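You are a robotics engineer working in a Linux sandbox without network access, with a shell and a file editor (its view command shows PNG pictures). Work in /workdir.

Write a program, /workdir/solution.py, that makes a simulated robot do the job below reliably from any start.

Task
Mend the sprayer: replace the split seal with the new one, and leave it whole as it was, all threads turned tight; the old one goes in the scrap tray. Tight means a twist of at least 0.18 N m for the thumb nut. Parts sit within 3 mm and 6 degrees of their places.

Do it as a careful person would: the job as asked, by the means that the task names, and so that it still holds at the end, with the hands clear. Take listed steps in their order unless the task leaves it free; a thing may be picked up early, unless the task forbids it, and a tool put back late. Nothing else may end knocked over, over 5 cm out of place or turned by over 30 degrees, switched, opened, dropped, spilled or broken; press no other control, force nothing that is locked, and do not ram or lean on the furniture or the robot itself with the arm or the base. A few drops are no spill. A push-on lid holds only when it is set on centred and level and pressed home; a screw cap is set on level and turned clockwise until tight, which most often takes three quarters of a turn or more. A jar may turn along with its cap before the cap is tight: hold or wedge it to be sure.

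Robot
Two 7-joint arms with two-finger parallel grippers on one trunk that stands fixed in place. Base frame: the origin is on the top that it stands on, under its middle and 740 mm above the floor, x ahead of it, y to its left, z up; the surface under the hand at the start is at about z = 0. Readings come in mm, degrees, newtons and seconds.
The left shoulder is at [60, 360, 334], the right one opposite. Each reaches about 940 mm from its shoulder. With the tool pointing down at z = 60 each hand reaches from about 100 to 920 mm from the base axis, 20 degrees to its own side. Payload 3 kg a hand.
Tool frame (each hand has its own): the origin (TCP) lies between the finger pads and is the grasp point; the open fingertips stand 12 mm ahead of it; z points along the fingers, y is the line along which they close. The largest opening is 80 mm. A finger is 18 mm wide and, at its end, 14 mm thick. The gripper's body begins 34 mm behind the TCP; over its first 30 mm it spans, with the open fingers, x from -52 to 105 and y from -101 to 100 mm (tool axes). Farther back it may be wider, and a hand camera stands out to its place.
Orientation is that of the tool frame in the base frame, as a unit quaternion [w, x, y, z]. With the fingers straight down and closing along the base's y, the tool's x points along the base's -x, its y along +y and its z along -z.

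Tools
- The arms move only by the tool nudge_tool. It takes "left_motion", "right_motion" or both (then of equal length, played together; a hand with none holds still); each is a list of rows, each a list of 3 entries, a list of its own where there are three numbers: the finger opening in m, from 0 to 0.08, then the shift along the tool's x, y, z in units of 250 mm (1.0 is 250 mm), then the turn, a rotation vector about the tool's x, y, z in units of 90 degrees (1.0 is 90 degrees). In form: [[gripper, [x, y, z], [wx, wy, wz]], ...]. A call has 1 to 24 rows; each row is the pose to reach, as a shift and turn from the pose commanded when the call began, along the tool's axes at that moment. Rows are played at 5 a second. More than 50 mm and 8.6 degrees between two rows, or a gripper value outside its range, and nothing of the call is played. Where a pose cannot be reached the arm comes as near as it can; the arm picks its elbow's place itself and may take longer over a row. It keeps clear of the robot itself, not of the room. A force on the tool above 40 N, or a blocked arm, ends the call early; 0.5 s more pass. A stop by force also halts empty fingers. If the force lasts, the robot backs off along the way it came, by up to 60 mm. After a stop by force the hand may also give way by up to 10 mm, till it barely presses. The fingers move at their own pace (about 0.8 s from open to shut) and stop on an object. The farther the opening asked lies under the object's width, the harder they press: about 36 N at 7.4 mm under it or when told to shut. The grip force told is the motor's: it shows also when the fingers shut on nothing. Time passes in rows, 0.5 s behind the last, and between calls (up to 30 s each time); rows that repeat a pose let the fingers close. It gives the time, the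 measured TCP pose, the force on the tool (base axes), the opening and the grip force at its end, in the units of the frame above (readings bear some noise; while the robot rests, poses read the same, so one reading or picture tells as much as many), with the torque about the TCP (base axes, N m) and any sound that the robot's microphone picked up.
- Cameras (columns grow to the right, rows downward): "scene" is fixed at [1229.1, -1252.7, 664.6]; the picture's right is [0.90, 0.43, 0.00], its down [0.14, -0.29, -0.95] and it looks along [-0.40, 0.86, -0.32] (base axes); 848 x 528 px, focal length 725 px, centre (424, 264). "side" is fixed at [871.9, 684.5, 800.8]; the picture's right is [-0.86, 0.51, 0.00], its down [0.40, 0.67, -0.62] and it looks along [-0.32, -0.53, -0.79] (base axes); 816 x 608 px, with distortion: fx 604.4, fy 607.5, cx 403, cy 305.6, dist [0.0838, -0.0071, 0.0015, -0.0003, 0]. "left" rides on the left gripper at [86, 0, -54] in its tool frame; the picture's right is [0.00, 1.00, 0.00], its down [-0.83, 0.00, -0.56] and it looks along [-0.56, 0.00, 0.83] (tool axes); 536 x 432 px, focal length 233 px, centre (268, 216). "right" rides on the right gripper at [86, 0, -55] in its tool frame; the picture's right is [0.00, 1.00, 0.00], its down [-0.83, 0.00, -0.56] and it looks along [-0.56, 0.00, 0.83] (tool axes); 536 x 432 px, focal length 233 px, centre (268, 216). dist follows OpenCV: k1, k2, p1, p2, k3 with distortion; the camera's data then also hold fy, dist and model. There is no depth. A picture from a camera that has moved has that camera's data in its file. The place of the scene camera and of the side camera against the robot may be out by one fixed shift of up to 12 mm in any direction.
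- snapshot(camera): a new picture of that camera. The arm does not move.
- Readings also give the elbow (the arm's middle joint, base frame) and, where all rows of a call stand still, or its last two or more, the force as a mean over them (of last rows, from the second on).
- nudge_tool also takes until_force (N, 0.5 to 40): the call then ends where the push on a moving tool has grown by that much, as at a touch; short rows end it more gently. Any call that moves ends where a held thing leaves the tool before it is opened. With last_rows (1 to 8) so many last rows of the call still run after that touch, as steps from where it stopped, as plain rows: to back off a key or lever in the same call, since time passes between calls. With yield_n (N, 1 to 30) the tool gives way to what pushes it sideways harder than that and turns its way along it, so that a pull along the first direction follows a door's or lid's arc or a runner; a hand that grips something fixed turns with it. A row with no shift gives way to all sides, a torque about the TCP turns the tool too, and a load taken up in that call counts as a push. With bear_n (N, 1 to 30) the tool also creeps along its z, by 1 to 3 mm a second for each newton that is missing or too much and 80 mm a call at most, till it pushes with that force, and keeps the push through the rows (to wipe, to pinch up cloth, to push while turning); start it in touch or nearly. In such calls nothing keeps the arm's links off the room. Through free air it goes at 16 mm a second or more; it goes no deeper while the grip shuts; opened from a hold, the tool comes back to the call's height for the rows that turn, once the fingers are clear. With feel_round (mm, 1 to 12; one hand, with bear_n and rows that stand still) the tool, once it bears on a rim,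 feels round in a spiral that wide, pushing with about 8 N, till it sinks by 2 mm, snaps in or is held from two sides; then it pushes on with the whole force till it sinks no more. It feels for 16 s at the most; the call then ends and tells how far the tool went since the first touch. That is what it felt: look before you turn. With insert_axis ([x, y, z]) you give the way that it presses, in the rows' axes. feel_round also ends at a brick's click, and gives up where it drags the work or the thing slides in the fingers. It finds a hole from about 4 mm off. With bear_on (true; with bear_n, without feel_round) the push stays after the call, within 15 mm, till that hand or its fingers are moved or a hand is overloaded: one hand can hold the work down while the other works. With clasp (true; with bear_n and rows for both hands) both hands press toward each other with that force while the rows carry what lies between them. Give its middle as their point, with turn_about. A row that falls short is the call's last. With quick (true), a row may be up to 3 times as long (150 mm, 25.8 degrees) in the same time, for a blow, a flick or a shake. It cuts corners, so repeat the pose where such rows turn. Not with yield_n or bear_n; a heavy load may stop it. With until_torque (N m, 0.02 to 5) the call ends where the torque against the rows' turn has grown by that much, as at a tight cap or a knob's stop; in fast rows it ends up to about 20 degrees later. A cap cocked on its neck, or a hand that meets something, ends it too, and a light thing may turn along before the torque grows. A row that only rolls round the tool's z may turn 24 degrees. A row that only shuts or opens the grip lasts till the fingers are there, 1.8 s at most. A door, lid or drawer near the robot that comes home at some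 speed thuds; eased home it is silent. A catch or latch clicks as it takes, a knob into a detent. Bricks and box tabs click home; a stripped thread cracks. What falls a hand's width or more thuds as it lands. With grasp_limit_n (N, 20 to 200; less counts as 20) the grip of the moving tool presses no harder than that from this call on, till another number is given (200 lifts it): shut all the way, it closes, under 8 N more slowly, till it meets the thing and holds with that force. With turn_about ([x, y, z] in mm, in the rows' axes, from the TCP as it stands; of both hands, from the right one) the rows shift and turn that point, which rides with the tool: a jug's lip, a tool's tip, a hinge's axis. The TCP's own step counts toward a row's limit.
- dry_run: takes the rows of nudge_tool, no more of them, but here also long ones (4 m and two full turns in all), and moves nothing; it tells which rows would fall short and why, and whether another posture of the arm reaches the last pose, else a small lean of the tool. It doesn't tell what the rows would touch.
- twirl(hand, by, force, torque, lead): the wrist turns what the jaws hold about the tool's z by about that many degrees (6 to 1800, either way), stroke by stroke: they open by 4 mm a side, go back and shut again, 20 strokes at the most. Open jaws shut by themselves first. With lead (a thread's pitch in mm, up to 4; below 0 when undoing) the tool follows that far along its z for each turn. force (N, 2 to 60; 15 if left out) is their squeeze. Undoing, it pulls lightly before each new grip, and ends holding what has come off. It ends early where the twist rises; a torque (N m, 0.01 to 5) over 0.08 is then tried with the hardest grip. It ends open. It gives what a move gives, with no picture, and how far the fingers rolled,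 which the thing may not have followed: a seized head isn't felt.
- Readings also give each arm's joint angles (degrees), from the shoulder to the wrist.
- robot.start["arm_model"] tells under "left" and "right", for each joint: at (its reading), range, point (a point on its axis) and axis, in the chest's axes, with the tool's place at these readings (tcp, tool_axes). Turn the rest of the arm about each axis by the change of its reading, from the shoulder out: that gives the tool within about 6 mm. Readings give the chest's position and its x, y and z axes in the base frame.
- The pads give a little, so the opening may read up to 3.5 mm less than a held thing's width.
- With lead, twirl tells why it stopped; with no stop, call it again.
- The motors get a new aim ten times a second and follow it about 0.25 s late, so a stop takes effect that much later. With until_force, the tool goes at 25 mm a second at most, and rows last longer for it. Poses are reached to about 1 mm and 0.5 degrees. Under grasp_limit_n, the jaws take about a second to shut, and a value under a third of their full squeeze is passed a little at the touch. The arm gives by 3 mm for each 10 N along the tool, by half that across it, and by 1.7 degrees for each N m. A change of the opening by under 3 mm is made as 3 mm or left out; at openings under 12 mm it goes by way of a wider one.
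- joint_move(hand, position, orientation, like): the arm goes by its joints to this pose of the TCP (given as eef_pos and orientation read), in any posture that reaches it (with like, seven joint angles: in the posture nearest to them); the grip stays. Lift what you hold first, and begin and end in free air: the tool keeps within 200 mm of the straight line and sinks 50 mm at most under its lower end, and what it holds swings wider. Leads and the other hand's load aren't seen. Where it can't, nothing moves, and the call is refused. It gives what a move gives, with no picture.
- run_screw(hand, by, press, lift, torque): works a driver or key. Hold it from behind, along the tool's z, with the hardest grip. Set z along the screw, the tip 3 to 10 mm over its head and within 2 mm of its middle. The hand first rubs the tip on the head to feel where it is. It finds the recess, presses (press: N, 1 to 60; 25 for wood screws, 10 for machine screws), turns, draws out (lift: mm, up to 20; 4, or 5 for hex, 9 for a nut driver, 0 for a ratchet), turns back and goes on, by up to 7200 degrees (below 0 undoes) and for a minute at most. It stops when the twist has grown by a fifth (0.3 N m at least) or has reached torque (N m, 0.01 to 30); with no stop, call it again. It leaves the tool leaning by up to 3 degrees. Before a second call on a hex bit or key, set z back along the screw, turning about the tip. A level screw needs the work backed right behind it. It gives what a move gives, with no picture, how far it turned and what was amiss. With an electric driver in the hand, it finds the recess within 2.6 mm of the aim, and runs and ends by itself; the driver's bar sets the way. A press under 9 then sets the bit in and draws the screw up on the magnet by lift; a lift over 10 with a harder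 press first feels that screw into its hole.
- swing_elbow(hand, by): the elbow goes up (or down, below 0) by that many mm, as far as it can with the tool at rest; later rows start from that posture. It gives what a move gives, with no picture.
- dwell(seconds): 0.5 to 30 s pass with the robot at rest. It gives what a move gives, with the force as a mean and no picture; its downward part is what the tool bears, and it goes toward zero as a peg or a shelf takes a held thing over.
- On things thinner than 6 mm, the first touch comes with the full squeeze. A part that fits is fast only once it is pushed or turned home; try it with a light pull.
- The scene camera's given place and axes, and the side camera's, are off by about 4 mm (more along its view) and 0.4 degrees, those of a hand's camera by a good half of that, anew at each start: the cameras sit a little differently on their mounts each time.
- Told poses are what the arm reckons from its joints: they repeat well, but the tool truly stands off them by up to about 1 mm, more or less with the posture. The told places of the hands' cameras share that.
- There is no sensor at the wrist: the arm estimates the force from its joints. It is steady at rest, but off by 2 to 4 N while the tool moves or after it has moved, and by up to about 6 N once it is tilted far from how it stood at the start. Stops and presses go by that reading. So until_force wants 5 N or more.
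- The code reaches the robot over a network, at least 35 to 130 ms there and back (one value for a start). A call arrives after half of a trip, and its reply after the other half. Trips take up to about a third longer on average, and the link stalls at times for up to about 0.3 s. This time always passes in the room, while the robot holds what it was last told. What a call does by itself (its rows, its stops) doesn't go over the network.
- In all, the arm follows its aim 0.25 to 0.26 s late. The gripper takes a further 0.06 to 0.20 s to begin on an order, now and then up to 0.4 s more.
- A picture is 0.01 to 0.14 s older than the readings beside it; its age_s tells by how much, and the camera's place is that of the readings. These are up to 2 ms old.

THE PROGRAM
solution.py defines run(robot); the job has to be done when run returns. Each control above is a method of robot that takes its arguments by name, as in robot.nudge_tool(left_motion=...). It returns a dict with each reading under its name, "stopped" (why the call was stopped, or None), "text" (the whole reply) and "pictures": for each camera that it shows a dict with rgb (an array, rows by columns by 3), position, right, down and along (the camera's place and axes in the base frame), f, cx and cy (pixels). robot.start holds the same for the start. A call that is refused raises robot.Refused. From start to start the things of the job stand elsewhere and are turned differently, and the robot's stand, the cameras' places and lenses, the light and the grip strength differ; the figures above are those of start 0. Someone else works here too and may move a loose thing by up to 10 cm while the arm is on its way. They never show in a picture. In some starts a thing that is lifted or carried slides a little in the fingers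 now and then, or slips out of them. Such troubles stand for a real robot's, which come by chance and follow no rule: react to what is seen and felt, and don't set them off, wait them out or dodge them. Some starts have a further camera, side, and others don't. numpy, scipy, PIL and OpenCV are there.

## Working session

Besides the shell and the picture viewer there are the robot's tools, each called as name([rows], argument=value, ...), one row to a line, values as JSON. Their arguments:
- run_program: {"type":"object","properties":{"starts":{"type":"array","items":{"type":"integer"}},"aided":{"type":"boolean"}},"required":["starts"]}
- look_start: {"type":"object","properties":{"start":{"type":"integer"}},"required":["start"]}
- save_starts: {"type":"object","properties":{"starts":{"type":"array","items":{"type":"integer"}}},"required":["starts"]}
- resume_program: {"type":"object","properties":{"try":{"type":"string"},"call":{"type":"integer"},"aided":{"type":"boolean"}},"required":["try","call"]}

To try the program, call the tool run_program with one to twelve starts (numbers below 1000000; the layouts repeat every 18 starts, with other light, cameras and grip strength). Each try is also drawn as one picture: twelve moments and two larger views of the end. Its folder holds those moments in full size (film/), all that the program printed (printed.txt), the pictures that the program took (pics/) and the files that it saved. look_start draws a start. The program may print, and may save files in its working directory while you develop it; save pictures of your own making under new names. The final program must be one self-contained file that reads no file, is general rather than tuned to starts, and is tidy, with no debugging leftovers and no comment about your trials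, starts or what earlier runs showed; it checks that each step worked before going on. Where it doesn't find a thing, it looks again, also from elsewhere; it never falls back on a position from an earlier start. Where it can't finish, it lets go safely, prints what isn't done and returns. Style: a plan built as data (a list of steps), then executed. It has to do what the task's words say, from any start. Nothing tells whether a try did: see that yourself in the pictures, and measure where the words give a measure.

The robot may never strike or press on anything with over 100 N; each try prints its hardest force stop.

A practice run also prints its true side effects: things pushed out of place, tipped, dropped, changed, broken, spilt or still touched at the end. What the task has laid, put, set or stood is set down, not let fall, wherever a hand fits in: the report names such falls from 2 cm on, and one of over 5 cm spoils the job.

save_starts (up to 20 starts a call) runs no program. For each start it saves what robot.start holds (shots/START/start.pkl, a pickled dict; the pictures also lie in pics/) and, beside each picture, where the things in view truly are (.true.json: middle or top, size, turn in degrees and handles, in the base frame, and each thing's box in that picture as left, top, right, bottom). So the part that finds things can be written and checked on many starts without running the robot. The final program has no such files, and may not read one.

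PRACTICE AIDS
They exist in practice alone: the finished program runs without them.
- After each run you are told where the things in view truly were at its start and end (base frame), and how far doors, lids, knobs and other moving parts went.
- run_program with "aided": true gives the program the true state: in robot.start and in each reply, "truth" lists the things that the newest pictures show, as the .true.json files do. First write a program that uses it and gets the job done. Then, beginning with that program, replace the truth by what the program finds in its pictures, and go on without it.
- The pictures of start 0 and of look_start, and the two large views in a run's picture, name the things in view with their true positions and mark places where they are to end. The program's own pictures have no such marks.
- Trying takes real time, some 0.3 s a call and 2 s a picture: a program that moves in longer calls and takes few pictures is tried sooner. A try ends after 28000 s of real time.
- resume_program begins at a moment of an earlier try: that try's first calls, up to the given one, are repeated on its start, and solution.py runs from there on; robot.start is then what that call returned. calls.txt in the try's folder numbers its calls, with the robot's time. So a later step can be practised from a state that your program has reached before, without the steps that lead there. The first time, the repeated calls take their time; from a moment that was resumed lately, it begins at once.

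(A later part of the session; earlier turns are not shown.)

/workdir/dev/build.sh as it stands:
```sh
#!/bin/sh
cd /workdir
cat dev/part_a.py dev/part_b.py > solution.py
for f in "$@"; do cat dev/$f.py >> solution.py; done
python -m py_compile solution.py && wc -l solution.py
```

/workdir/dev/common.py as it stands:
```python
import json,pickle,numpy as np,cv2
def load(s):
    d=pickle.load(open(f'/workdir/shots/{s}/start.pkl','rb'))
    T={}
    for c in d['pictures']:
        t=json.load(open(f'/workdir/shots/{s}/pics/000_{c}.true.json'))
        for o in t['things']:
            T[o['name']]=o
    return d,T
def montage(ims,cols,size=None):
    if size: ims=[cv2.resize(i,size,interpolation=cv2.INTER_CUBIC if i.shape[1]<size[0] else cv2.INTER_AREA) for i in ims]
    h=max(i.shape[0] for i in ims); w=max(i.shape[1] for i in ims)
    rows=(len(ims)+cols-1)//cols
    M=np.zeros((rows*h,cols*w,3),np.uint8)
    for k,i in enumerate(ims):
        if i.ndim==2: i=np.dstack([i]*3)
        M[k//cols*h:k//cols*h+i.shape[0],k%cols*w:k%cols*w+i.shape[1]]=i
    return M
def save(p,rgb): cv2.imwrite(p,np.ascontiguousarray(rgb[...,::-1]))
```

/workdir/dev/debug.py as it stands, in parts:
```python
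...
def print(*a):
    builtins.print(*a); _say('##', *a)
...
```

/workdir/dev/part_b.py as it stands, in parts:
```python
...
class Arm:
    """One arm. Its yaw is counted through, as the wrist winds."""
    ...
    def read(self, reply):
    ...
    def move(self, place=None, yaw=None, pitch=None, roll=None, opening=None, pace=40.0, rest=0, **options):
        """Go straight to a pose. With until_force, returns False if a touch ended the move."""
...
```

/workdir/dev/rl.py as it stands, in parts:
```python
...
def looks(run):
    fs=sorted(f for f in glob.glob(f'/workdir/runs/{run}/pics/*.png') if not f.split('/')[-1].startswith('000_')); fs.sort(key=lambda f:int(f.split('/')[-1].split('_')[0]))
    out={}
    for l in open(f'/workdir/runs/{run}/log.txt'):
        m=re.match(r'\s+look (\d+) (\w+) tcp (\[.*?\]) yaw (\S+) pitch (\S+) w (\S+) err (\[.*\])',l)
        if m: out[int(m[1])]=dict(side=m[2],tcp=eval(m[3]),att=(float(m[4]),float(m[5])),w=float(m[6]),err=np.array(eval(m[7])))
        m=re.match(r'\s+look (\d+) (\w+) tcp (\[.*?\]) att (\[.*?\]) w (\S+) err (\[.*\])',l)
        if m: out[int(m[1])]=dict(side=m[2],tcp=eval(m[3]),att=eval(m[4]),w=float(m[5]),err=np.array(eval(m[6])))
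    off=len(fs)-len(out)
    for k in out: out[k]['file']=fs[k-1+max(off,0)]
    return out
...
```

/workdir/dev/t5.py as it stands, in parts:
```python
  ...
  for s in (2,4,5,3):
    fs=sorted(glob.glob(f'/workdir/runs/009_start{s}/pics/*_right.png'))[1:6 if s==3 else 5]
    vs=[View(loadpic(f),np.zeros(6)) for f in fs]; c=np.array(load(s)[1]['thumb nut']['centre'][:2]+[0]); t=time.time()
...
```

run_program(starts=[137,238,339,440,541,642,743,844,945,1046,1147])

```text
start 137: the program ran to its end; ended at 743 s after 357 calls; force stops 0; side effects: none; picture: runs/032_start137/film.png
truly, at the start (base frame, mm): spray valve middle [533.0, 8.0, 63.0], turned 94.0 degrees; new seal middle [461.0, -289.0, 21.0], turned 94.0 degrees; brass diffuser middle [530.0, 41.0, 89.0], turned 94.0 degrees; rubber bumper middle [530.0, 41.0, 101.0], turned 94.0 degrees; spray face middle [530.0, 41.0, 110.0], turned 94.0 degrees; thumb nut middle [530.0, 41.0, 126.0], turned 94.0 degrees; split seal middle [530.0, 41.0, 80.0], turned 94.0 degrees; spray scrap top [607.0, 311.0, 4.0], turned 62.0 degrees; scrap tray middle [607.0, 311.0, 14.0], turned 62.0 degrees; white parts board middle [560.0, -281.0, 8.0], turned 94.0 degrees
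truly, at the end (base frame, mm): spray valve middle [532.0, 8.0, 63.0], turned 95.0 degrees; new seal middle [529.0, 41.0, 79.0], turned 95.0 degrees; brass diffuser middle [529.0, 42.0, 89.0], turned 94.0 degrees; rubber bumper middle [529.0, 41.0, 101.0], turned 94.0 degrees; spray face middle [529.0, 41.0, 110.0], turned 93.0 degrees; thumb nut middle [529.0, 41.0, 126.0], turned 54.0 degrees; split seal middle [608.0, 311.0, 9.0], turned 95.0 degrees; spray scrap top [608.0, 311.0, 4.0], turned 62.0 degrees; scrap tray middle [608.0, 311.0, 14.0], turned 62.0 degrees; white parts board middle [560.0, -282.0, 8.0], turned 94.0 degrees
Done: the sprayer has its new seal, the thumb nut is tight, the old seal is in the tray.

start 238: the program ran to its end; ended at 4663 s after 1464 calls; force stops 0; side effects: none; picture: runs/032_start238/film.png
truly, at the start (base frame, mm): spray valve middle [539.0, 54.0, 63.0], turned 85.0 degrees; new seal middle [419.0, -228.0, 21.0], turned 85.0 degrees; brass diffuser middle [542.0, 87.0, 89.0], turned 85.0 degrees; rubber bumper middle [542.0, 87.0, 101.0], turned 85.0 degrees; spray face middle [542.0, 87.0, 110.0], turned 85.0 degrees; thumb nut middle [542.0, 87.0, 126.0], turned 85.0 degrees; split seal middle [542.0, 87.0, 80.0], turned 85.0 degrees; spray scrap top [585.0, 371.0, 4.0], turned 123.0 degrees; scrap tray middle [585.0, 371.0, 14.0], turned 123.0 degrees; white parts board middle [519.0, -236.0, 8.0], turned 85.0 degrees
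truly, at the end (base frame, mm): spray valve middle [526.0, 112.0, 63.0], turned 89.0 degrees; new seal middle [527.0, 145.0, 79.0], turned 88.0 degrees; brass diffuser middle [526.0, 145.0, 89.0], turned 88.0 degrees; rubber bumper middle [527.0, 145.0, 101.0], turned 88.0 degrees; spray face middle [526.0, 145.0, 110.0], turned 88.0 degrees; thumb nut middle [527.0, 146.0, 126.0], turned 40.0 degrees; split seal middle [586.0, 369.0, 9.0], turned 85.0 degrees; spray scrap top [585.0, 371.0, 4.0], turned 123.0 degrees; scrap tray middle [585.0, 371.0, 14.0], turned 123.0 degrees; white parts board middle [519.0, -236.0, 8.0], turned 85.0 degrees
screw the thumb nut tight: the thumb nut does not sit in its place
screw the thumb nut tight: the thumb nut slipped out of the fingers
screw the thumb nut tight: the thumb nut slipped out of the fingers
screw the thumb nut tight: the thumb nut is no longer where it was
screw the thumb nut tight: the thumb nut is no longer where it was
screw the thumb nut tight: the thumb nut is no longer where it was
screw the thumb nut tight: the right hand did not get where it was sent
screw the thumb nut tight: the right hand did not get where it was sent
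screw the thumb nut tight: the right hand did not get where it was sent
screw the thumb nut tight: the thumb nut is no longer where it was
Not done: screw the thumb nut tight; see that the split seal is still in the tray.

start 339: the program ran to its end; ended at 757 s after 357 calls; force stops 0; side effects: none; picture: runs/032_start339/film.png
truly, at the start (base frame, mm): spray valve middle [542.0, -42.0, 63.0], turned 89.0 degrees; new seal middle [440.0, -330.0, 21.0], turned 89.0 degrees; brass diffuser middle [543.0, -9.0, 89.0], turned 89.0 degrees; rubber bumper middle [543.0, -9.0, 101.0], turned 89.0 degrees; spray face middle [543.0, -9.0, 110.0], turned 89.0 degrees; thumb nut middle [543.0, -9.0, 126.0], turned 89.0 degrees; split seal middle [543.0, -9.0, 80.0], turned 89.0 degrees; spray scrap top [595.0, 246.0, 4.0], turned 125.0 degrees; scrap tray middle [595.0, 246.0, 14.0], turned 125.0 degrees; white parts board middle [540.0, -333.0, 8.0], turned 89.0 degrees
truly, at the end (base frame, mm): spray valve middle [542.0, -42.0, 63.0], turned 89.0 degrees; new seal middle [543.0, -8.0, 79.0], turned 88.0 degrees; brass diffuser middle [543.0, -9.0, 89.0], turned 88.0 degrees; rubber bumper middle [543.0, -9.0, 101.0], turned 88.0 degrees; spray face middle [543.0, -9.0, 110.0], turned 87.0 degrees; thumb nut middle [543.0, -9.0, 126.0], turned 44.0 degrees; split seal middle [593.0, 245.0, 9.0], turned 89.0 degrees; spray scrap top [595.0, 246.0, 4.0], turned 125.0 degrees; white parts board middle [540.0, -333.0, 8.0], turned 89.0 degrees; scrap tray middle [595.0, 246.0, 14.0], turned 125.0 degrees
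Done: the sprayer has its new seal, the thumb nut is tight, the old seal is in the tray.

start 440: the program ran to its end; ended at 723 s after 357 calls; force stops 0; side effects: none; picture: runs/032_start440/film.png
truly, at the start (base frame, mm): spray valve middle [582.0, 8.0, 63.0], turned 85.0 degrees; new seal middle [462.0, -273.0, 21.0], turned 85.0 degrees; brass diffuser middle [585.0, 41.0, 89.0], turned 85.0 degrees; rubber bumper middle [585.0, 41.0, 101.0], turned 85.0 degrees; spray face middle [585.0, 41.0, 110.0], turned 85.0 degrees; thumb nut middle [585.0, 41.0, 126.0], turned 85.0 degrees; split seal middle [585.0, 41.0, 80.0], turned 85.0 degrees; spray scrap top [554.0, 278.0, 4.0], turned 107.0 degrees; white parts board middle [561.0, -282.0, 8.0], turned 85.0 degrees; scrap tray middle [554.0, 278.0, 14.0], turned 107.0 degrees; sprayer leaflet middle [208.0, 42.0, 133.0], turned 97.0 degrees
truly, at the end (base frame, mm): spray valve middle [582.0, 8.0, 63.0], turned 85.0 degrees; new seal middle [585.0, 41.0, 79.0], turned 85.0 degrees; brass diffuser middle [585.0, 41.0, 89.0], turned 84.0 degrees; rubber bumper middle [585.0, 41.0, 101.0], turned 83.0 degrees; spray face middle [585.0, 41.0, 110.0], turned 80.0 degrees; thumb nut middle [585.0, 41.0, 126.0], turned 31.0 degrees; split seal middle [556.0, 277.0, 9.0], turned 84.0 degrees; spray scrap top [555.0, 278.0, 4.0], turned 107.0 degrees; scrap tray middle [555.0, 278.0, 14.0], turned 107.0 degrees; white parts board middle [561.0, -282.0, 8.0], turned 85.0 degrees
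Done: the sprayer has its new seal, the thumb nut is tight, the old seal is in the tray.

start 541: the program ran to its end; ended at 751 s after 357 calls; force stops 0; side effects: none; picture: runs/032_start541/film.png
truly, at the start (base frame, mm): spray valve middle [528.0, -46.0, 63.0], turned 90.0 degrees; new seal middle [430.0, -336.0, 21.0], turned 90.0 degrees; brass diffuser middle [528.0, -13.0, 89.0], turned 90.0 degrees; rubber bumper middle [528.0, -13.0, 101.0], turned 90.0 degrees; spray face middle [528.0, -13.0, 110.0], turned 90.0 degrees; thumb nut middle [528.0, -13.0, 126.0], turned 90.0 degrees; split seal middle [528.0, -13.0, 80.0], turned 90.0 degrees; spray scrap top [588.0, 260.0, 4.0], turned 90.0 degrees; scrap tray middle [588.0, 260.0, 14.0], turned 90.0 degrees; white parts board middle [530.0, -337.0, 8.0], turned 90.0 degrees; sprayer leaflet middle [223.0, 22.0, 133.0], turned 88.0 degrees
truly, at the end (base frame, mm): spray valve middle [526.0, -46.0, 63.0], turned 90.0 degrees; new seal middle [526.0, -12.0, 79.0], turned 90.0 degrees; brass diffuser middle [526.0, -12.0, 89.0], turned 90.0 degrees; rubber bumper middle [526.0, -13.0, 101.0], turned 90.0 degrees; spray face middle [526.0, -12.0, 110.0], turned 90.0 degrees; thumb nut middle [526.0, -12.0, 126.0], turned 48.0 degrees; split seal middle [587.0, 259.0, 9.0], turned 90.0 degrees; spray scrap top [588.0, 260.0, 4.0], turned 90.0 degrees; white parts board middle [530.0, -337.0, 8.0], turned 89.0 degrees; scrap tray middle [588.0, 260.0, 14.0], turned 90.0 degrees
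Done: the sprayer has its new seal, the thumb nut is tight, the old seal is in the tray.

start 642: the program ran to its end; ended at 1818 s after 833 calls; force stops 0; side effects: none; picture: runs/032_start642/film.png
truly, at the start (base frame, mm): spray valve middle [527.0, -48.0, 63.0], turned 86.0 degrees; new seal middle [413.0, -331.0, 21.0], turned 86.0 degrees; brass diffuser middle [530.0, -14.0, 89.0], turned 86.0 degrees; rubber bumper middle [530.0, -14.0, 101.0], turned 86.0 degrees; spray face middle [530.0, -14.0, 110.0], turned 86.0 degrees; thumb nut middle [530.0, -14.0, 126.0], turned 86.0 degrees; split seal middle [530.0, -14.0, 80.0], turned 86.0 degrees; spray scrap top [570.0, 331.0, 4.0], turned 108.0 degrees; scrap tray middle [570.0, 331.0, 14.0], turned 108.0 degrees; white parts board middle [513.0, -338.0, 8.0], turned 86.0 degrees
truly, at the end (base frame, mm): spray valve middle [514.0, 21.0, 63.0], turned 79.0 degrees; new seal middle [521.0, 54.0, 80.0], turned 79.0 degrees; brass diffuser middle [521.0, 55.0, 90.0], turned 86.0 degrees; rubber bumper middle [521.0, 55.0, 102.0], turned 81.0 degrees; spray face middle [520.0, 54.0, 111.0], turned 84.0 degrees; thumb nut middle [521.0, 54.0, 131.0], turned 73.0 degrees; split seal middle [568.0, 329.0, 9.0], turned 87.0 degrees; spray scrap top [570.0, 331.0, 4.0], turned 108.0 degrees; white parts board middle [513.0, -338.0, 8.0], turned 86.0 degrees; scrap tray middle [570.0, 331.0, 14.0], turned 108.0 degrees
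unscrew the thumb nut: the thumb nut slipped out of the fingers
put on the spray face: the spray face is no longer where it was
screw the thumb nut tight: the right hand did not get where it was sent
screw the thumb nut tight: the right hand did not get where it was sent
screw the thumb nut tight: the thumb nut slipped out of the fingers
screw the thumb nut tight: the thumb nut slipped out of the fingers
screw the thumb nut tight: the thumb nut slipped out of the fingers
screw the thumb nut tight: the thumb nut is no longer where it was
screw the thumb nut tight: the right hand did not get where it was sent
screw the thumb nut tight: the right hand did not get where it was sent
screw the thumb nut tight: the right hand did not get where it was sent
screw the thumb nut tight: the right hand did not get where it was sent
Not done: screw the thumb nut tight; see that the split seal is still in the tray.

start 743: the program ran to its end; ended at 778 s after 370 calls; force stops 0; side effects: none; picture: runs/032_start743/film.png
truly, at the start (base frame, mm): spray valve middle [556.0, 111.0, 63.0], turned 89.0 degrees; new seal middle [455.0, -177.0, 21.0], turned 89.0 degrees; brass diffuser middle [557.0, 145.0, 89.0], turned 89.0 degrees; rubber bumper middle [557.0, 145.0, 101.0], turned 89.0 degrees; spray face middle [557.0, 145.0, 110.0], turned 89.0 degrees; thumb nut middle [557.0, 145.0, 126.0], turned 89.0 degrees; split seal middle [557.0, 145.0, 80.0], turned 89.0 degrees; spray scrap top [566.0, 372.0, 4.0], turned 89.0 degrees; scrap tray middle [566.0, 372.0, 14.0], turned 89.0 degrees; white parts board middle [555.0, -179.0, 8.0], turned 89.0 degrees
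truly, at the end (base frame, mm): spray valve middle [556.0, 112.0, 63.0], turned 89.0 degrees; new seal middle [556.0, 145.0, 79.0], turned 89.0 degrees; brass diffuser middle [556.0, 145.0, 89.0], turned 89.0 degrees; rubber bumper middle [556.0, 145.0, 101.0], turned 84.0 degrees; spray face middle [556.0, 145.0, 110.0], turned 84.0 degrees; thumb nut middle [556.0, 145.0, 126.0], turned -138.0 degrees; split seal middle [563.0, 374.0, 9.0], turned 89.0 degrees; spray scrap top [566.0, 372.0, 4.0], turned 89.0 degrees; scrap tray middle [566.0, 372.0, 14.0], turned 89.0 degrees
put on the bumper: the bumper is no longer where it was
Done: the sprayer has its new seal, the thumb nut is tight, the old seal is in the tray.

start 844: the program ran to its end; ended at 804 s after 366 calls; force stops 0; side effects: none; picture: runs/032_start844/film.png
truly, at the start (base frame, mm): spray valve middle [506.0, -28.0, 63.0], turned 90.0 degrees; new seal middle [411.0, -318.0, 21.0], turned 90.0 degrees; brass diffuser middle [506.0, 6.0, 89.0], turned 90.0 degrees; rubber bumper middle [506.0, 6.0, 101.0], turned 90.0 degrees; spray face middle [506.0, 6.0, 110.0], turned 90.0 degrees; thumb nut middle [506.0, 6.0, 126.0], turned 90.0 degrees; split seal middle [506.0, 6.0, 80.0], turned 90.0 degrees; spray scrap top [560.0, 266.0, 4.0], turned 93.0 degrees; scrap tray middle [560.0, 266.0, 14.0], turned 93.0 degrees; white parts board middle [511.0, -318.0, 8.0], turned 90.0 degrees; sprayer leaflet middle [205.0, 59.0, 133.0], turned 83.0 degrees
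truly, at the end (base frame, mm): spray valve middle [506.0, -27.0, 63.0], turned 90.0 degrees; new seal middle [505.0, 6.0, 79.0], turned 73.0 degrees; brass diffuser middle [505.0, 6.0, 89.0], turned 88.0 degrees; rubber bumper middle [505.0, 6.0, 101.0], turned 87.0 degrees; spray face middle [505.0, 6.0, 110.0], turned 86.0 degrees; thumb nut middle [506.0, 6.0, 126.0], turned 39.0 degrees; split seal middle [558.0, 265.0, 9.0], turned 91.0 degrees; spray scrap top [560.0, 266.0, 4.0], turned 93.0 degrees; white parts board middle [511.0, -318.0, 8.0], turned 90.0 degrees; scrap tray middle [560.0, 266.0, 14.0], turned 93.0 degrees
Done: the sprayer has its new seal, the thumb nut is tight, the old seal is in the tray.

start 945: the program ran to its end; ended at 729 s after 355 calls; force stops 0; side effects: none; picture: runs/032_start945/film.png
truly, at the start (base frame, mm): spray valve middle [486.0, 110.0, 63.0], turned 94.0 degrees; new seal middle [411.0, -186.0, 21.0], turned 94.0 degrees; brass diffuser middle [484.0, 143.0, 89.0], turned 94.0 degrees; rubber bumper middle [484.0, 143.0, 101.0], turned 94.0 degrees; spray face middle [484.0, 143.0, 110.0], turned 94.0 degrees; thumb nut middle [484.0, 143.0, 126.0], turned 94.0 degrees; split seal middle [484.0, 143.0, 80.0], turned 94.0 degrees; spray scrap top [528.0, 459.0, 4.0], turned 85.0 degrees; scrap tray middle [528.0, 459.0, 14.0], turned 85.0 degrees; white parts board middle [510.0, -180.0, 8.0], turned 94.0 degrees; sprayer leaflet middle [183.0, 69.0, 133.0], turned 90.0 degrees
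truly, at the end (base frame, mm): spray valve middle [486.0, 110.0, 63.0], turned 94.0 degrees; new seal middle [485.0, 143.0, 79.0], turned 129.0 degrees; brass diffuser middle [484.0, 144.0, 89.0], turned 93.0 degrees; rubber bumper middle [484.0, 144.0, 101.0], turned 93.0 degrees; spray face middle [484.0, 144.0, 110.0], turned 97.0 degrees; thumb nut middle [484.0, 143.0, 126.0], turned 55.0 degrees; split seal middle [528.0, 457.0, 9.0], turned 94.0 degrees; spray scrap top [528.0, 459.0, 4.0], turned 85.0 degrees; scrap tray middle [528.0, 459.0, 14.0], turned 85.0 degrees; white parts board middle [511.0, -180.0, 8.0], turned 94.0 degrees
Done: the sprayer has its new seal, the thumb nut is tight, the old seal is in the tray.

start 1046: the program ran to its end; ended at 779 s after 385 calls; force stops 0; side effects: none; picture: runs/032_start1046/film.png
truly, at the start (base frame, mm): spray valve middle [517.0, -39.0, 63.0], turned 95.0 degrees; new seal middle [449.0, -337.0, 21.0], turned 95.0 degrees; brass diffuser middle [514.0, -6.0, 89.0], turned 95.0 degrees; rubber bumper middle [514.0, -6.0, 101.0], turned 95.0 degrees; spray face middle [514.0, -6.0, 110.0], turned 95.0 degrees; thumb nut middle [514.0, -6.0, 126.0], turned 95.0 degrees; split seal middle [514.0, -6.0, 80.0], turned 95.0 degrees; spray scrap top [568.0, 226.0, 4.0], turned 80.0 degrees; scrap tray middle [568.0, 226.0, 14.0], turned 80.0 degrees; white parts board middle [548.0, -328.0, 8.0], turned 95.0 degrees
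truly, at the end (base frame, mm): spray valve middle [516.0, -39.0, 63.0], turned 96.0 degrees; new seal middle [512.0, -6.0, 79.0], turned 99.0 degrees; brass diffuser middle [512.0, -6.0, 89.0], turned 97.0 degrees; rubber bumper middle [513.0, -6.0, 101.0], turned 94.0 degrees; spray face middle [512.0, -6.0, 110.0], turned 99.0 degrees; thumb nut middle [513.0, -6.0, 126.0], turned 55.0 degrees; split seal middle [568.0, 226.0, 9.0], turned 100.0 degrees; spray scrap top [568.0, 226.0, 4.0], turned 80.0 degrees; white parts board middle [548.0, -328.0, 8.0], turned 95.0 degrees; scrap tray middle [568.0, 226.0, 14.0], turned 80.0 degrees
take off the spray face: the spray face slipped out of the fingers
Done: the sprayer has its new seal, the thumb nut is tight, the old seal is in the tray.

start 1147: the program ran to its end; ended at 787 s after 363 calls; force stops 0; side effects: none; picture: runs/032_start1147/film.png
truly, at the start (base frame, mm): spray valve middle [556.0, 43.0, 63.0], turned 79.0 degrees; new seal middle [405.0, -223.0, 21.0], turned 79.0 degrees; brass diffuser middle [562.0, 75.0, 89.0], turned 79.0 degrees; rubber bumper middle [562.0, 75.0, 101.0], turned 79.0 degrees; spray face middle [562.0, 75.0, 110.0], turned 79.0 degrees; thumb nut middle [562.0, 75.0, 126.0], turned 79.0 degrees; split seal middle [562.0, 75.0, 80.0], turned 79.0 degrees; spray scrap top [581.0, 335.0, 4.0], turned 97.0 degrees; scrap tray middle [581.0, 335.0, 14.0], turned 97.0 degrees; white parts board middle [503.0, -243.0, 8.0], turned 79.0 degrees; sprayer leaflet middle [161.0, 16.0, 133.0], turned 90.0 degrees
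truly, at the end (base frame, mm): spray valve middle [556.0, 43.0, 63.0], turned 79.0 degrees; new seal middle [563.0, 76.0, 79.0], turned 122.0 degrees; brass diffuser middle [562.0, 76.0, 89.0], turned 69.0 degrees; rubber bumper middle [563.0, 76.0, 101.0], turned 71.0 degrees; spray face middle [562.0, 76.0, 110.0], turned 70.0 degrees; thumb nut middle [562.0, 76.0, 126.0], turned 28.0 degrees; split seal middle [581.0, 334.0, 9.0], turned 72.0 degrees; spray scrap top [580.0, 335.0, 4.0], turned 97.0 degrees; scrap tray middle [580.0, 335.0, 14.0], turned 97.0 degrees; white parts board middle [503.0, -243.0, 8.0], turned 79.0 degrees
Done: the sprayer has its new seal, the thumb nut is tight, the old seal is in the tray.
```

```bash
cd /workdir/runs; for r in 032_start238 032_start642; do echo $r; ls $r/film | tr '\n' ' '; echo; awk '$4=="twirl"{printf "%s@%s ",$1,$2}' $r/calls.txt; echo; done; sed -n '296,322p' 032_start238/calls.txt | tr '\n' ';'; cat 032_start238/pics/$(ls 032_start238/pics | grep json | sed -n 50p) | tr -d ' \n' | cut -c1-400
```

```text
032_start238
00_0s.png 01_48s.png 02_212s.png 03_428s.png 04_664s.png 05_1017s.png 06_1423s.png 07_1803s.png 08_2241s.png 09_3135s.png 10_3878s.png 11_4663s.png 
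46@133.8 48@180.2 312@555.6 315@570.0 318@585.2 321@599.9 324@614.5 327@628.9 330@643.8 333@658.5 336@672.9 339@695.4 342@707.4 345@723.7 
032_start642
00_0s.png 01_40s.png 02_63s.png 03_235s.png 04_325s.png 05_402s.png 06_572s.png 07_732s.png 08_1036s.png 09_1443s.png 10_1605s.png 11_1818s.png 
46@138.0 48@184.4 
296 515.3 s snapshot;297 518.9 s nudge_tool;298 521.4 s nudge_tool;299 521.5 s snapshot;300 523.2 s nudge_tool;301 524.4 s nudge_tool;302 524.5 s snapshot;303 529.6 s nudge_tool;304 530.9 s nudge_tool;305 532.5 s nudge_tool;306 533.7 s nudge_tool;307 533.9 s snapshot;308 534.8 s nudge_tool;309 535.8 s nudge_tool;310 536.8 s nudge_tool;311 548.0 s nudge_tool;312 555.6 s twirl;313 556.9 s nudge_tool;314 561.5 s nudge_tool;315 570.0 s twirl;316 571.3 s nudge_tool;317 576.1 s nudge_tool;318 585.2 s twirl;319 586.5 s nudge_tool;320 591.1 s nudge_tool;321 599.9 s twirl;322 601.2 s nudge_tool;{"position":[308.8,-404.8,219.7],"right":[-0.0003,1.0,0.0029],"down":[0.8271,-0.0014,0.562],"along":[0.562,0.0025,-0.8271],"f":233.3,"cx":268.0,"cy":216.0,"age_s":0.035}
```

```bash
cd /workdir/dev; cat > strip.py <<'E'
import sys,glob,json,cv2,numpy as np
from common import *
run,lo,hi=sys.argv[1],int(sys.argv[2]),int(sys.argv[3]); n=int(sys.argv[4]) if len(sys.argv)>4 else 12
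fs=sorted(glob.glob(f'/workdir/runs/{run}/pics/*.png'),key=lambda f:int(f.split('/')[-1].split('_')[0]))
fs=[f for f in fs if lo<=int(f.split('/')[-1].split('_')[0])<=hi][:n]
ims=[]
for f in fs:
    im=cv2.imread(f)[60:400,98:438,::-1].copy(); p=json.load(open(f[:-4]+'.json'))
    cv2.putText(im,f.split('/')[-1][:-4]+' '+str([round(x) for x in p['position']]),(3,14),0,0.45,(255,0,0),1); ims.append(im)
save('/workdir/out/strip.png',montage(ims,4))
E
python strip.py 032_start238 296 372 12
```

```text
(no output)
```

View /workdir/out/strip.png

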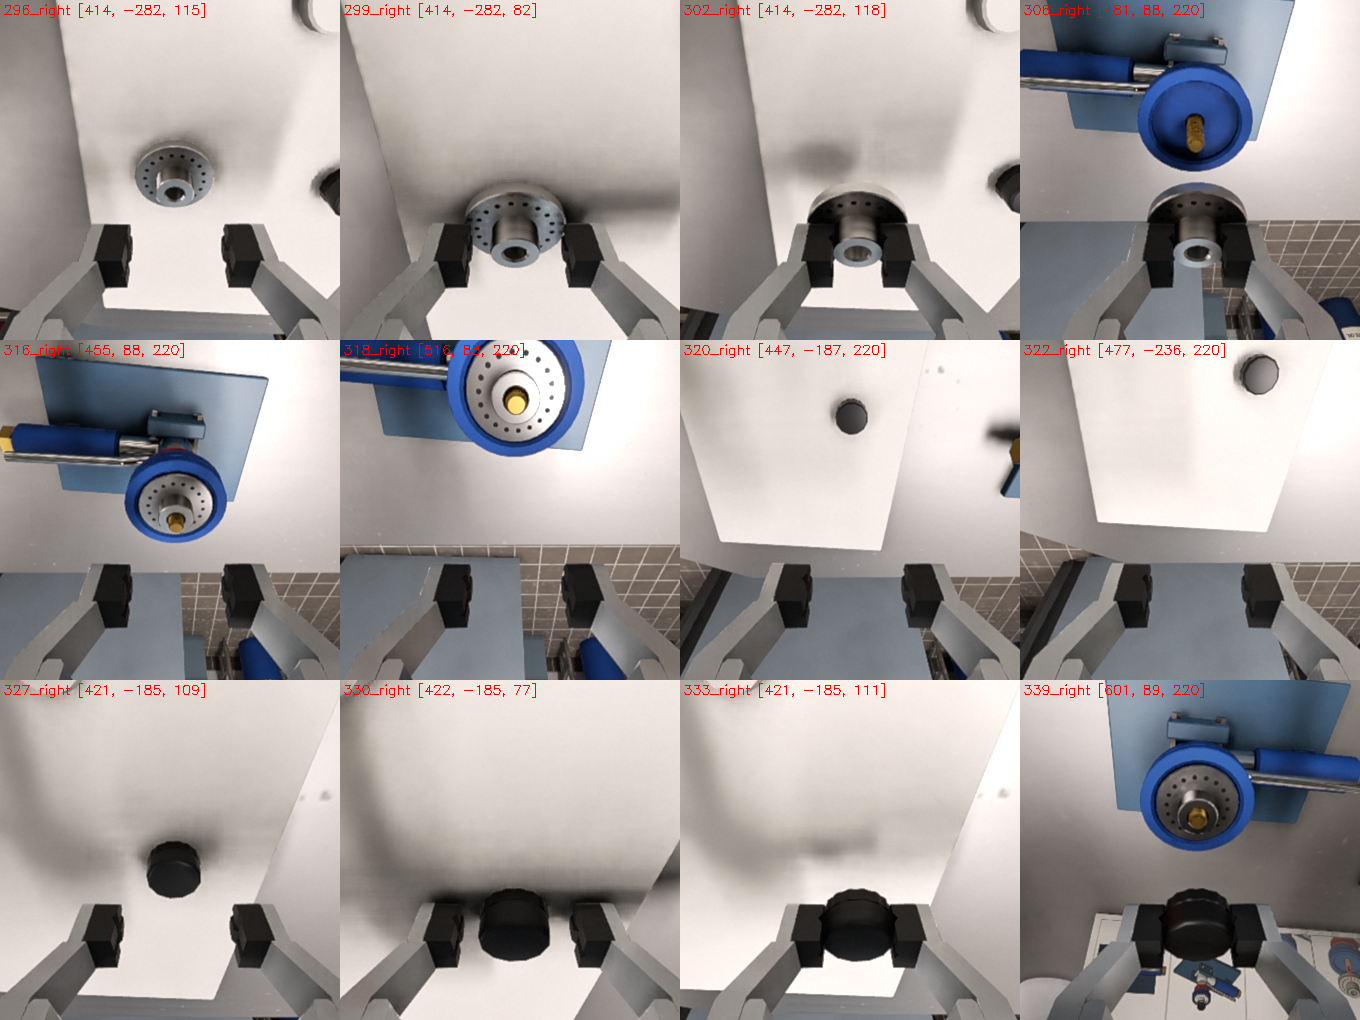

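```bash
cd /workdir/dev; python strip.py 032_start238 340 460 12; sed -n '345,400p' ../runs/032_start238/calls.txt | awk '{printf "%s:%s%s ",$1,$2,substr($4,1,1)}'
```

```text
345:723.7t 346:725.0n 347:725.9n 348:726.7n 349:727.7n 350:727.9s 351:729.2n 352:729.3s 353:730.3n 354:731.1n 355:736.1n 356:737.5n 357:737.6s 358:738.9n 359:739.0s 360:740.1n 361:740.2s 362:753.3n 363:753.4s 364:754.7n 365:754.8s 366:763.3n 367:763.4s 368:771.8n 369:772.1s 370:774.5d 371:775.5n 372:776.4n 373:778.4n 374:778.5s 375:782.2n 376:784.6n 377:784.7s 378:786.0n 379:787.6n 380:789.0n 381:789.8n 382:791.0n 383:791.1s 384:792.4n 385:792.5s 386:793.6n 387:793.7s 388:806.5n 389:806.6s 390:814.9n 391:815.0s 392:822.7n 393:822.8s 394:826.2d 395:827.9n 396:828.7n 397:830.7n 398:830.8s 399:834.4n 400:836.8n 
```

View /workdir/out/strip.png

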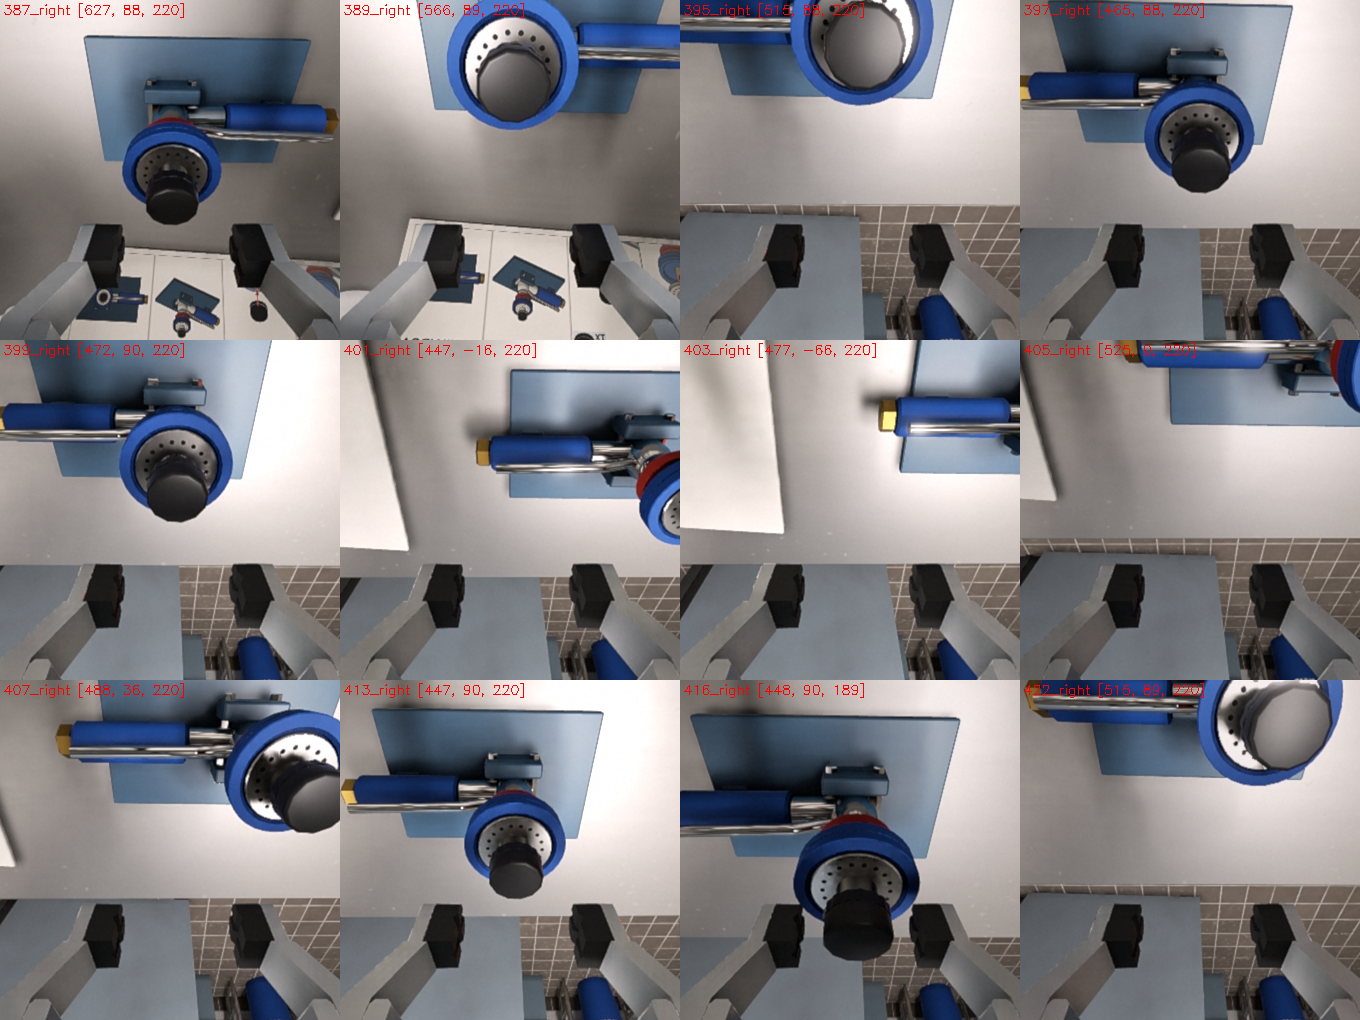

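```bash
cd /workdir/dev; ls ../runs/032_start642/pics | grep png | sort -n | tr '\n' ' ' | sed 's/_right.png//g; s/_left.png/L/g' | cut -c330-700; echo; sed -n '322,392p' ../runs/032_start642/calls.txt | awk '{printf "%s:%s%s ",$1,$2,substr($4,1,1)}'; python strip.py 032_start642 354 460 12
```

```text
299 301 306 309 313 317 326 328 330 332 337 341 344 349 366 368 370 372 375 377 382 385 391 393 395 398 400 402 404 406 408 410 412 414 417 419 421 423 426L 428L 431 434L 438 441L 443L 446 448 451L 454 457L 459L 461L 463L 467 469 472L 475 478L 480L 483 485 487 489 491 494 496 498 500 505 508 511 517 519 521 524 526 528 530 532 534 536 538 540 542 545L 547L 551 554L 556

322:571.9n 323:572.0d 324:572.7n 325:573.5n 326:574.4n 327:575.1n 328:576.1n 329:577.0n 330:578.3n 331:579.0n 332:584.0n 333:585.4n 334:585.4s 335:586.6n 336:586.7s 337:587.7n 338:587.8s 339:600.7n 340:600.8s 341:608.6n 342:608.6s 343:616.7n 344:616.7s 345:619.3d 346:621.0n 347:622.6n 348:624.5n 349:624.6s 350:628.2n 351:630.5n 352:630.6s 353:632.2n 354:633.5n 355:634.8n 356:635.6n 357:636.9n 358:637.0s 359:638.2n 360:638.4s 361:639.5n 362:639.5s 363:653.3n 364:653.3s 365:654.6n 366:654.7s 367:663.1n 368:663.2s 369:670.3n 370:670.4s 371:677.0n 372:677.0s 373:681.9n 374:682.0s 375:684.1n 376:684.1s 377:685.9n 378:686.0s 379:687.2n 380:687.2s 381:693.7n 382:693.8s 383:696.2n 384:696.3s 385:698.7n 386:698.7s 387:701.4n 388:701.4s 389:706.8n 390:709.9n 391:709.9s 392:713.0n 
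```

View /workdir/out/strip.png

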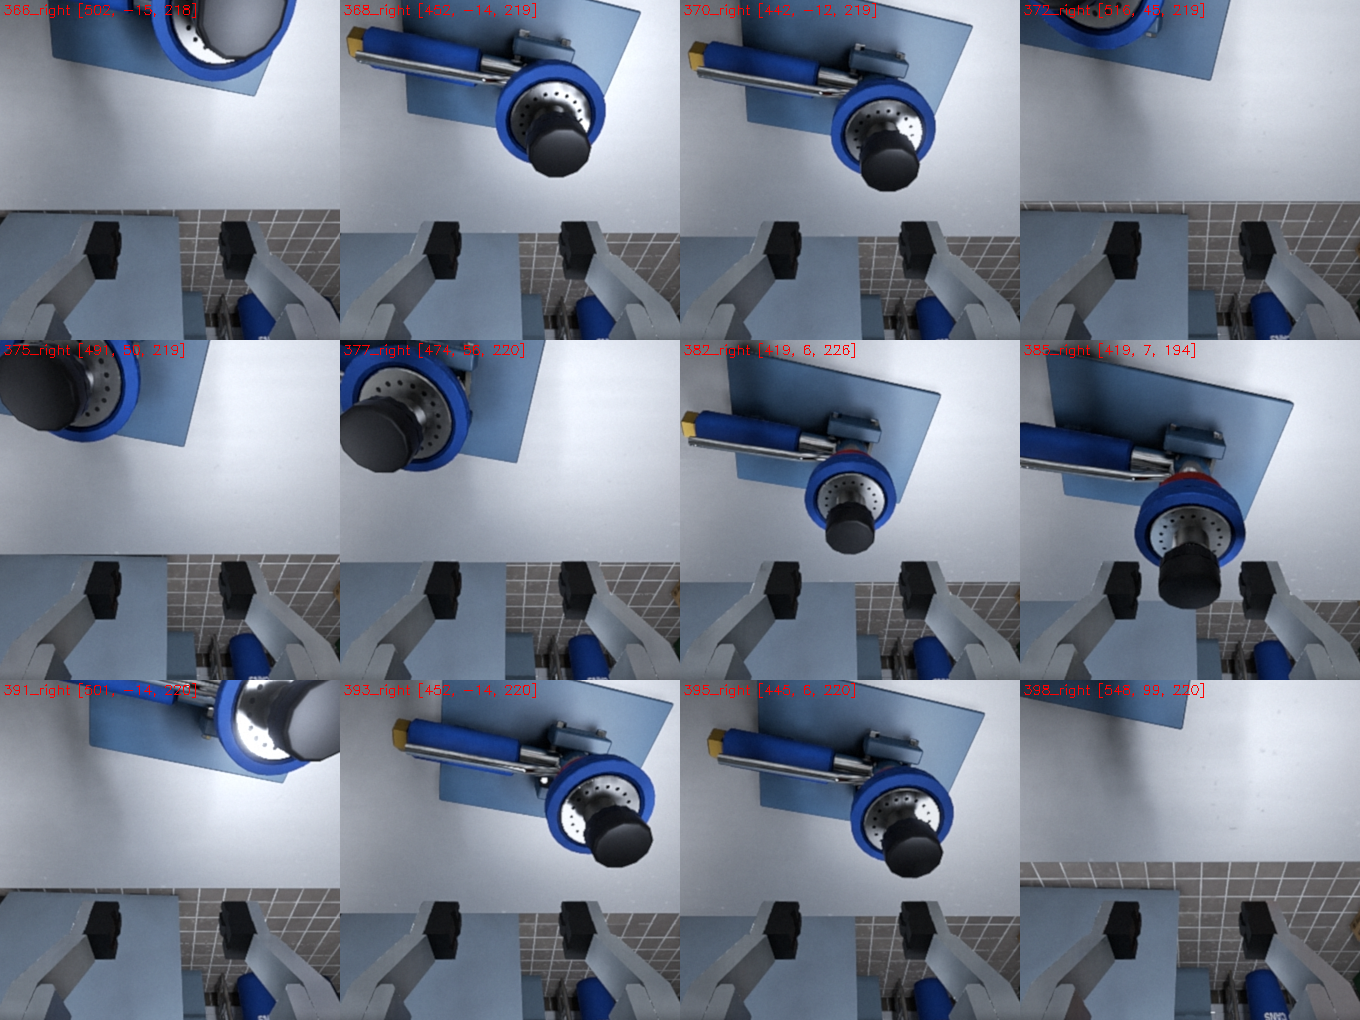

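```bash
cd /workdir/dev; sed -n '316,323p' ../runs/032_start642/calls.txt | tr '\n' ';'; cat > x1.py <<'E'


def run(robot):
    arm = Arm(robot, 'right', {}); arm.opening = 0
    home = arm.tool.place.copy(); print('home', home, arm.yaw, arm.width)
    def show(tag, r):
        print(tag, 'd', np.round(np.array(r['right_eef_pos']) - home, 1), 'F', r['right_wrist_force'], 'M', r['right_moment'], 't', r['time_s'], (r['stopped'] or '')[:200])
        arm.read(r); arm.aim = arm.tool
    still = [[0, [0, 0, 0], [0, 0, 0]]] * 3
    for off in OFFS:
        arm.move(home + off, pace=3)
        show(f'{off} free', robot.nudge_tool(right_motion=still))
        show('   bear', robot.nudge_tool(right_motion=still * 3, bear_n=7))
        up = [[0, [0, 0, -k / 250], [0, 0, 0]] for k in (1, 2, 3, 4, 5, 5, 5)]
        show('   pull', robot.nudge_tool(right_motion=up))
        r = robot.dwell(seconds=0.6); show('   dwell', r)
        if r['right_wrist_force'][2] < -3: break
OFFS = [(5, 0, 0), (4, 0, 0), (3, 0, 0), (2, 0, 0), (1, 0, 0), (0, 0, 0)]
E
./build.sh x1
```

```text
316 550.4 s nudge_tool;317 551.6 s nudge_tool;318 551.7 s snapshot;319 552.6 s nudge_tool;320 553.6 s nudge_tool;321 554.6 s nudge_tool;322 571.9 s nudge_tool;323 572.0 s dry_run;1361 solution.py
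```

resume_program(try="032_start642", call=321, aided=true)

```text
start 642: the program ran to its end; ended at 599 s after 30 calls; force stops 0; side effects: spray nut is still touched; picture: runs/033_start642/film.png
truly, at the start (base frame, mm): spray valve middle [527.0, -48.0, 63.0], turned 86.0 degrees; new seal middle [413.0, -331.0, 21.0], turned 86.0 degrees; brass diffuser middle [530.0, -14.0, 89.0], turned 86.0 degrees; rubber bumper middle [530.0, -14.0, 101.0], turned 86.0 degrees; spray face middle [530.0, -14.0, 110.0], turned 86.0 degrees; thumb nut middle [530.0, -14.0, 126.0], turned 86.0 degrees; split seal middle [530.0, -14.0, 80.0], turned 86.0 degrees; spray scrap top [570.0, 331.0, 4.0], turned 108.0 degrees; scrap tray middle [570.0, 331.0, 14.0], turned 108.0 degrees; white parts board middle [513.0, -338.0, 8.0], turned 86.0 degrees
truly, at the end (base frame, mm): spray valve middle [527.0, -48.0, 63.0], turned 86.0 degrees; new seal middle [529.0, -14.0, 80.0], turned 72.0 degrees; brass diffuser middle [530.0, -14.0, 90.0], turned 79.0 degrees; rubber bumper middle [530.0, -14.0, 102.0], turned 82.0 degrees; spray face middle [530.0, -15.0, 111.0], turned 82.0 degrees; thumb nut middle [530.0, -14.0, 135.0], turned 84.0 degrees; split seal middle [568.0, 329.0, 9.0], turned 87.0 degrees; spray scrap top [570.0, 331.0, 4.0], turned 108.0 degrees; sprayer leaflet middle [228.0, 48.0, 133.0], turned 89.0 degrees; white parts board middle [513.0, -338.0, 8.0], turned 86.0 degrees; scrap tray middle [570.0, 331.0, 14.0], turned 108.0 degrees
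home [532.3 -14.8 142.9] 180.11459152082898 25.9
(5, 0, 0) free d [ 4.7  0.3 -0.3] F [-2.5, 1.0, 0.9] M [-0.32, -0.12, 0.0] t 556.7 
   bear d [ 5.1  0.8 -3.8] F [-1.6, 0.8, 7.2] M [-0.24, -0.24, -0.12] t 559.0 
   pull d [ 4.6  0.6 -2.1] F [0.0, 1.3, 0.6] M [-0.28, 0.25, -0.02] t 561.0 
   dwell d [ 4.6  0.6 -2.1] F [-0.1, 1.4, 0.5] M [-0.3, 0.25, -0.01] t 562.1 
(4, 0, 0) free d [4.2 0.  0.6] F [-1.6, 0.6, 0.0] M [-0.12, -0.08, -0.01] t 564.0 
   bear d [ 4.5  0.2 -4.1] F [-0.8, 2.1, 5.2] M [-0.08, 0.11, -0.04] t 566.4 
   pull d [ 4.4 -0.3 -1.8] F [-0.9, 2.0, -0.1] M [-0.17, 0.25, 0.01] t 568.4 
   dwell d [ 4.4 -0.3 -1.8] F [-1.0, 2.0, -0.2] M [-0.15, 0.24, 0.0] t 569.5 
(3, 0, 0) free d [ 3.  -0.3  0.2] F [-0.2, 1.5, -0.2] M [-0.25, -0.2, 0.16] t 571.4 
   bear d [ 3.5 -0.1 -4. ] F [-3.3, -0.1, 5.8] M [-0.04, -0.05, 0.02] t 573.8 
   pull d [ 2.7 -0.4 -1.8] F [-1.4, 0.5, 1.3] M [-0.26, 0.11, -0.06] t 575.7 
   dwell d [ 2.7 -0.4 -1.8] F [-1.4, 0.5, 1.3] M [-0.25, 0.09, -0.06] t 576.9 
(2, 0, 0) free d [2.  0.4 0. ] F [-0.2, 0.3, 0.9] M [-0.1, 0.2, -0.12] t 578.8 
   bear d [ 2.4  0.4 -4. ] F [-2.1, 1.4, 6.8] M [-0.51, -0.01, 0.03] t 581.1 
   pull d [ 2.5  0.  -1. ] F [-2.0, 2.1, 0.7] M [-0.37, 0.03, -0.28] t 583.1 
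   dwell d [ 2.5  0.  -1. ] F [-2.0, 2.2, 0.8] M [-0.37, 0.01, -0.28] t 584.2 
(1, 0, 0) free d [ 0.9  0.3 -0.1] F [-0.7, 1.6, -0.1] M [-0.23, 0.04, -0.16] t 586.1 
   bear d [ 1.1  0.4 -4.1] F [-0.3, 1.0, 5.8] M [-0.11, 0.1, -0.14] t 588.5 
   pull d [ 0.8  0.1 -1.7] F [-1.1, 1.6, 1.5] M [-0.12, 0.23, 0.06] t 590.4 
   dwell d [ 0.8  0.1 -1.6] F [-1.1, 1.7, 1.5] M [-0.13, 0.23, 0.06] t 591.6 
(0, 0, 0) free d [-0.6  0.2 -0.1] F [-0.7, 1.8, 0.1] M [-0.31, -0.01, 0.0] t 593.5 
   bear d [-0.6  0.6 -5.1] F [-1.9, 0.5, 6.1] M [-0.32, 0.1, 0.06] t 595.8 
   pull d [-0.3  0.5 -1.4] F [-0.1, 0.5, 1.3] M [-0.08, 0.18, -0.07] t 597.8 
   dwell d [-0.3  0.5 -1.5] F [0.0, 0.6, 1.4] M [-0.09, 0.19, -0.06] t 598.9
```

```bash
cd /workdir/dev; cat > x1.py <<'E'


def run(robot):
    arm = Arm(robot, 'right', {}); arm.opening = 0
    home = arm.tool.place.copy()
    def show(tag, r):
        print(tag, np.round(np.array(r['right_eef_pos']) - home, 1), 'F', r['right_wrist_force'], 't', r['time_s'], (r['stopped'] or '')[:250])
        arm.read(r); arm.aim = arm.tool; return r
    still = [[0, [0, 0, 0], [0, 0, 0]]] * 3
    def pull():
        up = [[0, [0, 0, -k / 250], [0, 0, 0]] for k in (1.5, 3, 4.5, 6, 6, 6)]
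        return show('   pull', robot.nudge_tool(right_motion=up))['right_wrist_force'][2] < -3
    for off, force in [((-0.6, 0.5, 0), 12), ((-1.6, 0.5, 0), 12), ((-0.6, 1.5, 0), 12), ((-0.6, -0.5, 0), 12), ((-2.6, 0.5, 0), 12)]:
        arm.move(home + off, pace=3)
        show(f'{off} bear {force}', robot.nudge_tool(right_motion=still * 4, bear_n=force))
        if pull(): return
    arm.move(home, pace=3)
    show('feel', robot.nudge_tool(right_motion=still, bear_n=7, feel_round=3))
    pull()
E
./build.sh x1
```

```text
1362 solution.py
```

resume_program(try="032_start642", call=321, aided=true)

```text
start 642: the program ran to its end; ended at 602 s after 18 calls; force stops 0; side effects: spray nut is still touched; picture: runs/034_start642/film.png
truly, at the start (base frame, mm): spray valve middle [527.0, -48.0, 63.0], turned 86.0 degrees; new seal middle [413.0, -331.0, 21.0], turned 86.0 degrees; brass diffuser middle [530.0, -14.0, 89.0], turned 86.0 degrees; rubber bumper middle [530.0, -14.0, 101.0], turned 86.0 degrees; spray face middle [530.0, -14.0, 110.0], turned 86.0 degrees; thumb nut middle [530.0, -14.0, 126.0], turned 86.0 degrees; split seal middle [530.0, -14.0, 80.0], turned 86.0 degrees; spray scrap top [570.0, 331.0, 4.0], turned 108.0 degrees; scrap tray middle [570.0, 331.0, 14.0], turned 108.0 degrees; white parts board middle [513.0, -338.0, 8.0], turned 86.0 degrees
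truly, at the end (base frame, mm): spray valve middle [525.0, -46.0, 63.0], turned 88.0 degrees; new seal middle [525.0, -13.0, 80.0], turned 76.0 degrees; brass diffuser middle [525.0, -13.0, 90.0], turned 84.0 degrees; rubber bumper middle [526.0, -13.0, 102.0], turned 89.0 degrees; spray face middle [526.0, -13.0, 111.0], turned 89.0 degrees; thumb nut middle [526.0, -13.0, 137.0], turned 104.0 degrees; split seal middle [568.0, 329.0, 9.0], turned 87.0 degrees; spray scrap top [570.0, 331.0, 4.0], turned 108.0 degrees; sprayer leaflet middle [228.0, 48.0, 133.0], turned 89.0 degrees; white parts board middle [513.0, -338.0, 8.0], turned 86.0 degrees; scrap tray middle [570.0, 331.0, 14.0], turned 108.0 degrees
(-0.6, 0.5, 0) bear 12 [-1.2  0.5 -5. ] F [-3.6, -1.5, 12.3] t 558.3 
   pull [-0.5  0.9 -2.5] F [-1.6, 1.6, -0.1] t 560.1 
(-1.6, 0.5, 0) bear 12 [-1.3  0.4 -5.3] F [-2.5, 1.1, 10.9] t 563.8 
   pull [-2.1  0.1 -2.9] F [-2.2, 1.3, 1.1] t 565.6 
(-0.6, 1.5, 0) bear 12 [ 0.9  0.9 -5.6] F [-4.7, -2.8, 11.4] t 569.5 
   pull [ 0.3  0.8 -4.4] F [0.1, -0.8, 1.2] t 571.2 
(-0.6, -0.5, 0) bear 12 [-0.7  0.7 -5.6] F [-3.7, 0.4, 13.2] t 575.1 
   pull [-0.7  0.6 -5.5] F [1.7, 4.9, -1.4] t 576.9 
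(-2.6, 0.5, 0) bear 12 [-1.4  0.9 -5.4] F [0.8, 2.1, 11.7] t 580.8 
   pull [-2.1  0.8 -4.3] F [1.4, 2.6, 1.2] t 582.6 
feel [-4.6  1.8 -5.8] F [-2.2, 0.9, 0.3] t 600.1 stopped in row 3 (right hand): it sank and bears again, or is held from two sides; the commanded pose is now the measured one
   pull [-4.3  1.9 -0.1] F [-3.2, -0.6, -0.2] t 601.8
```

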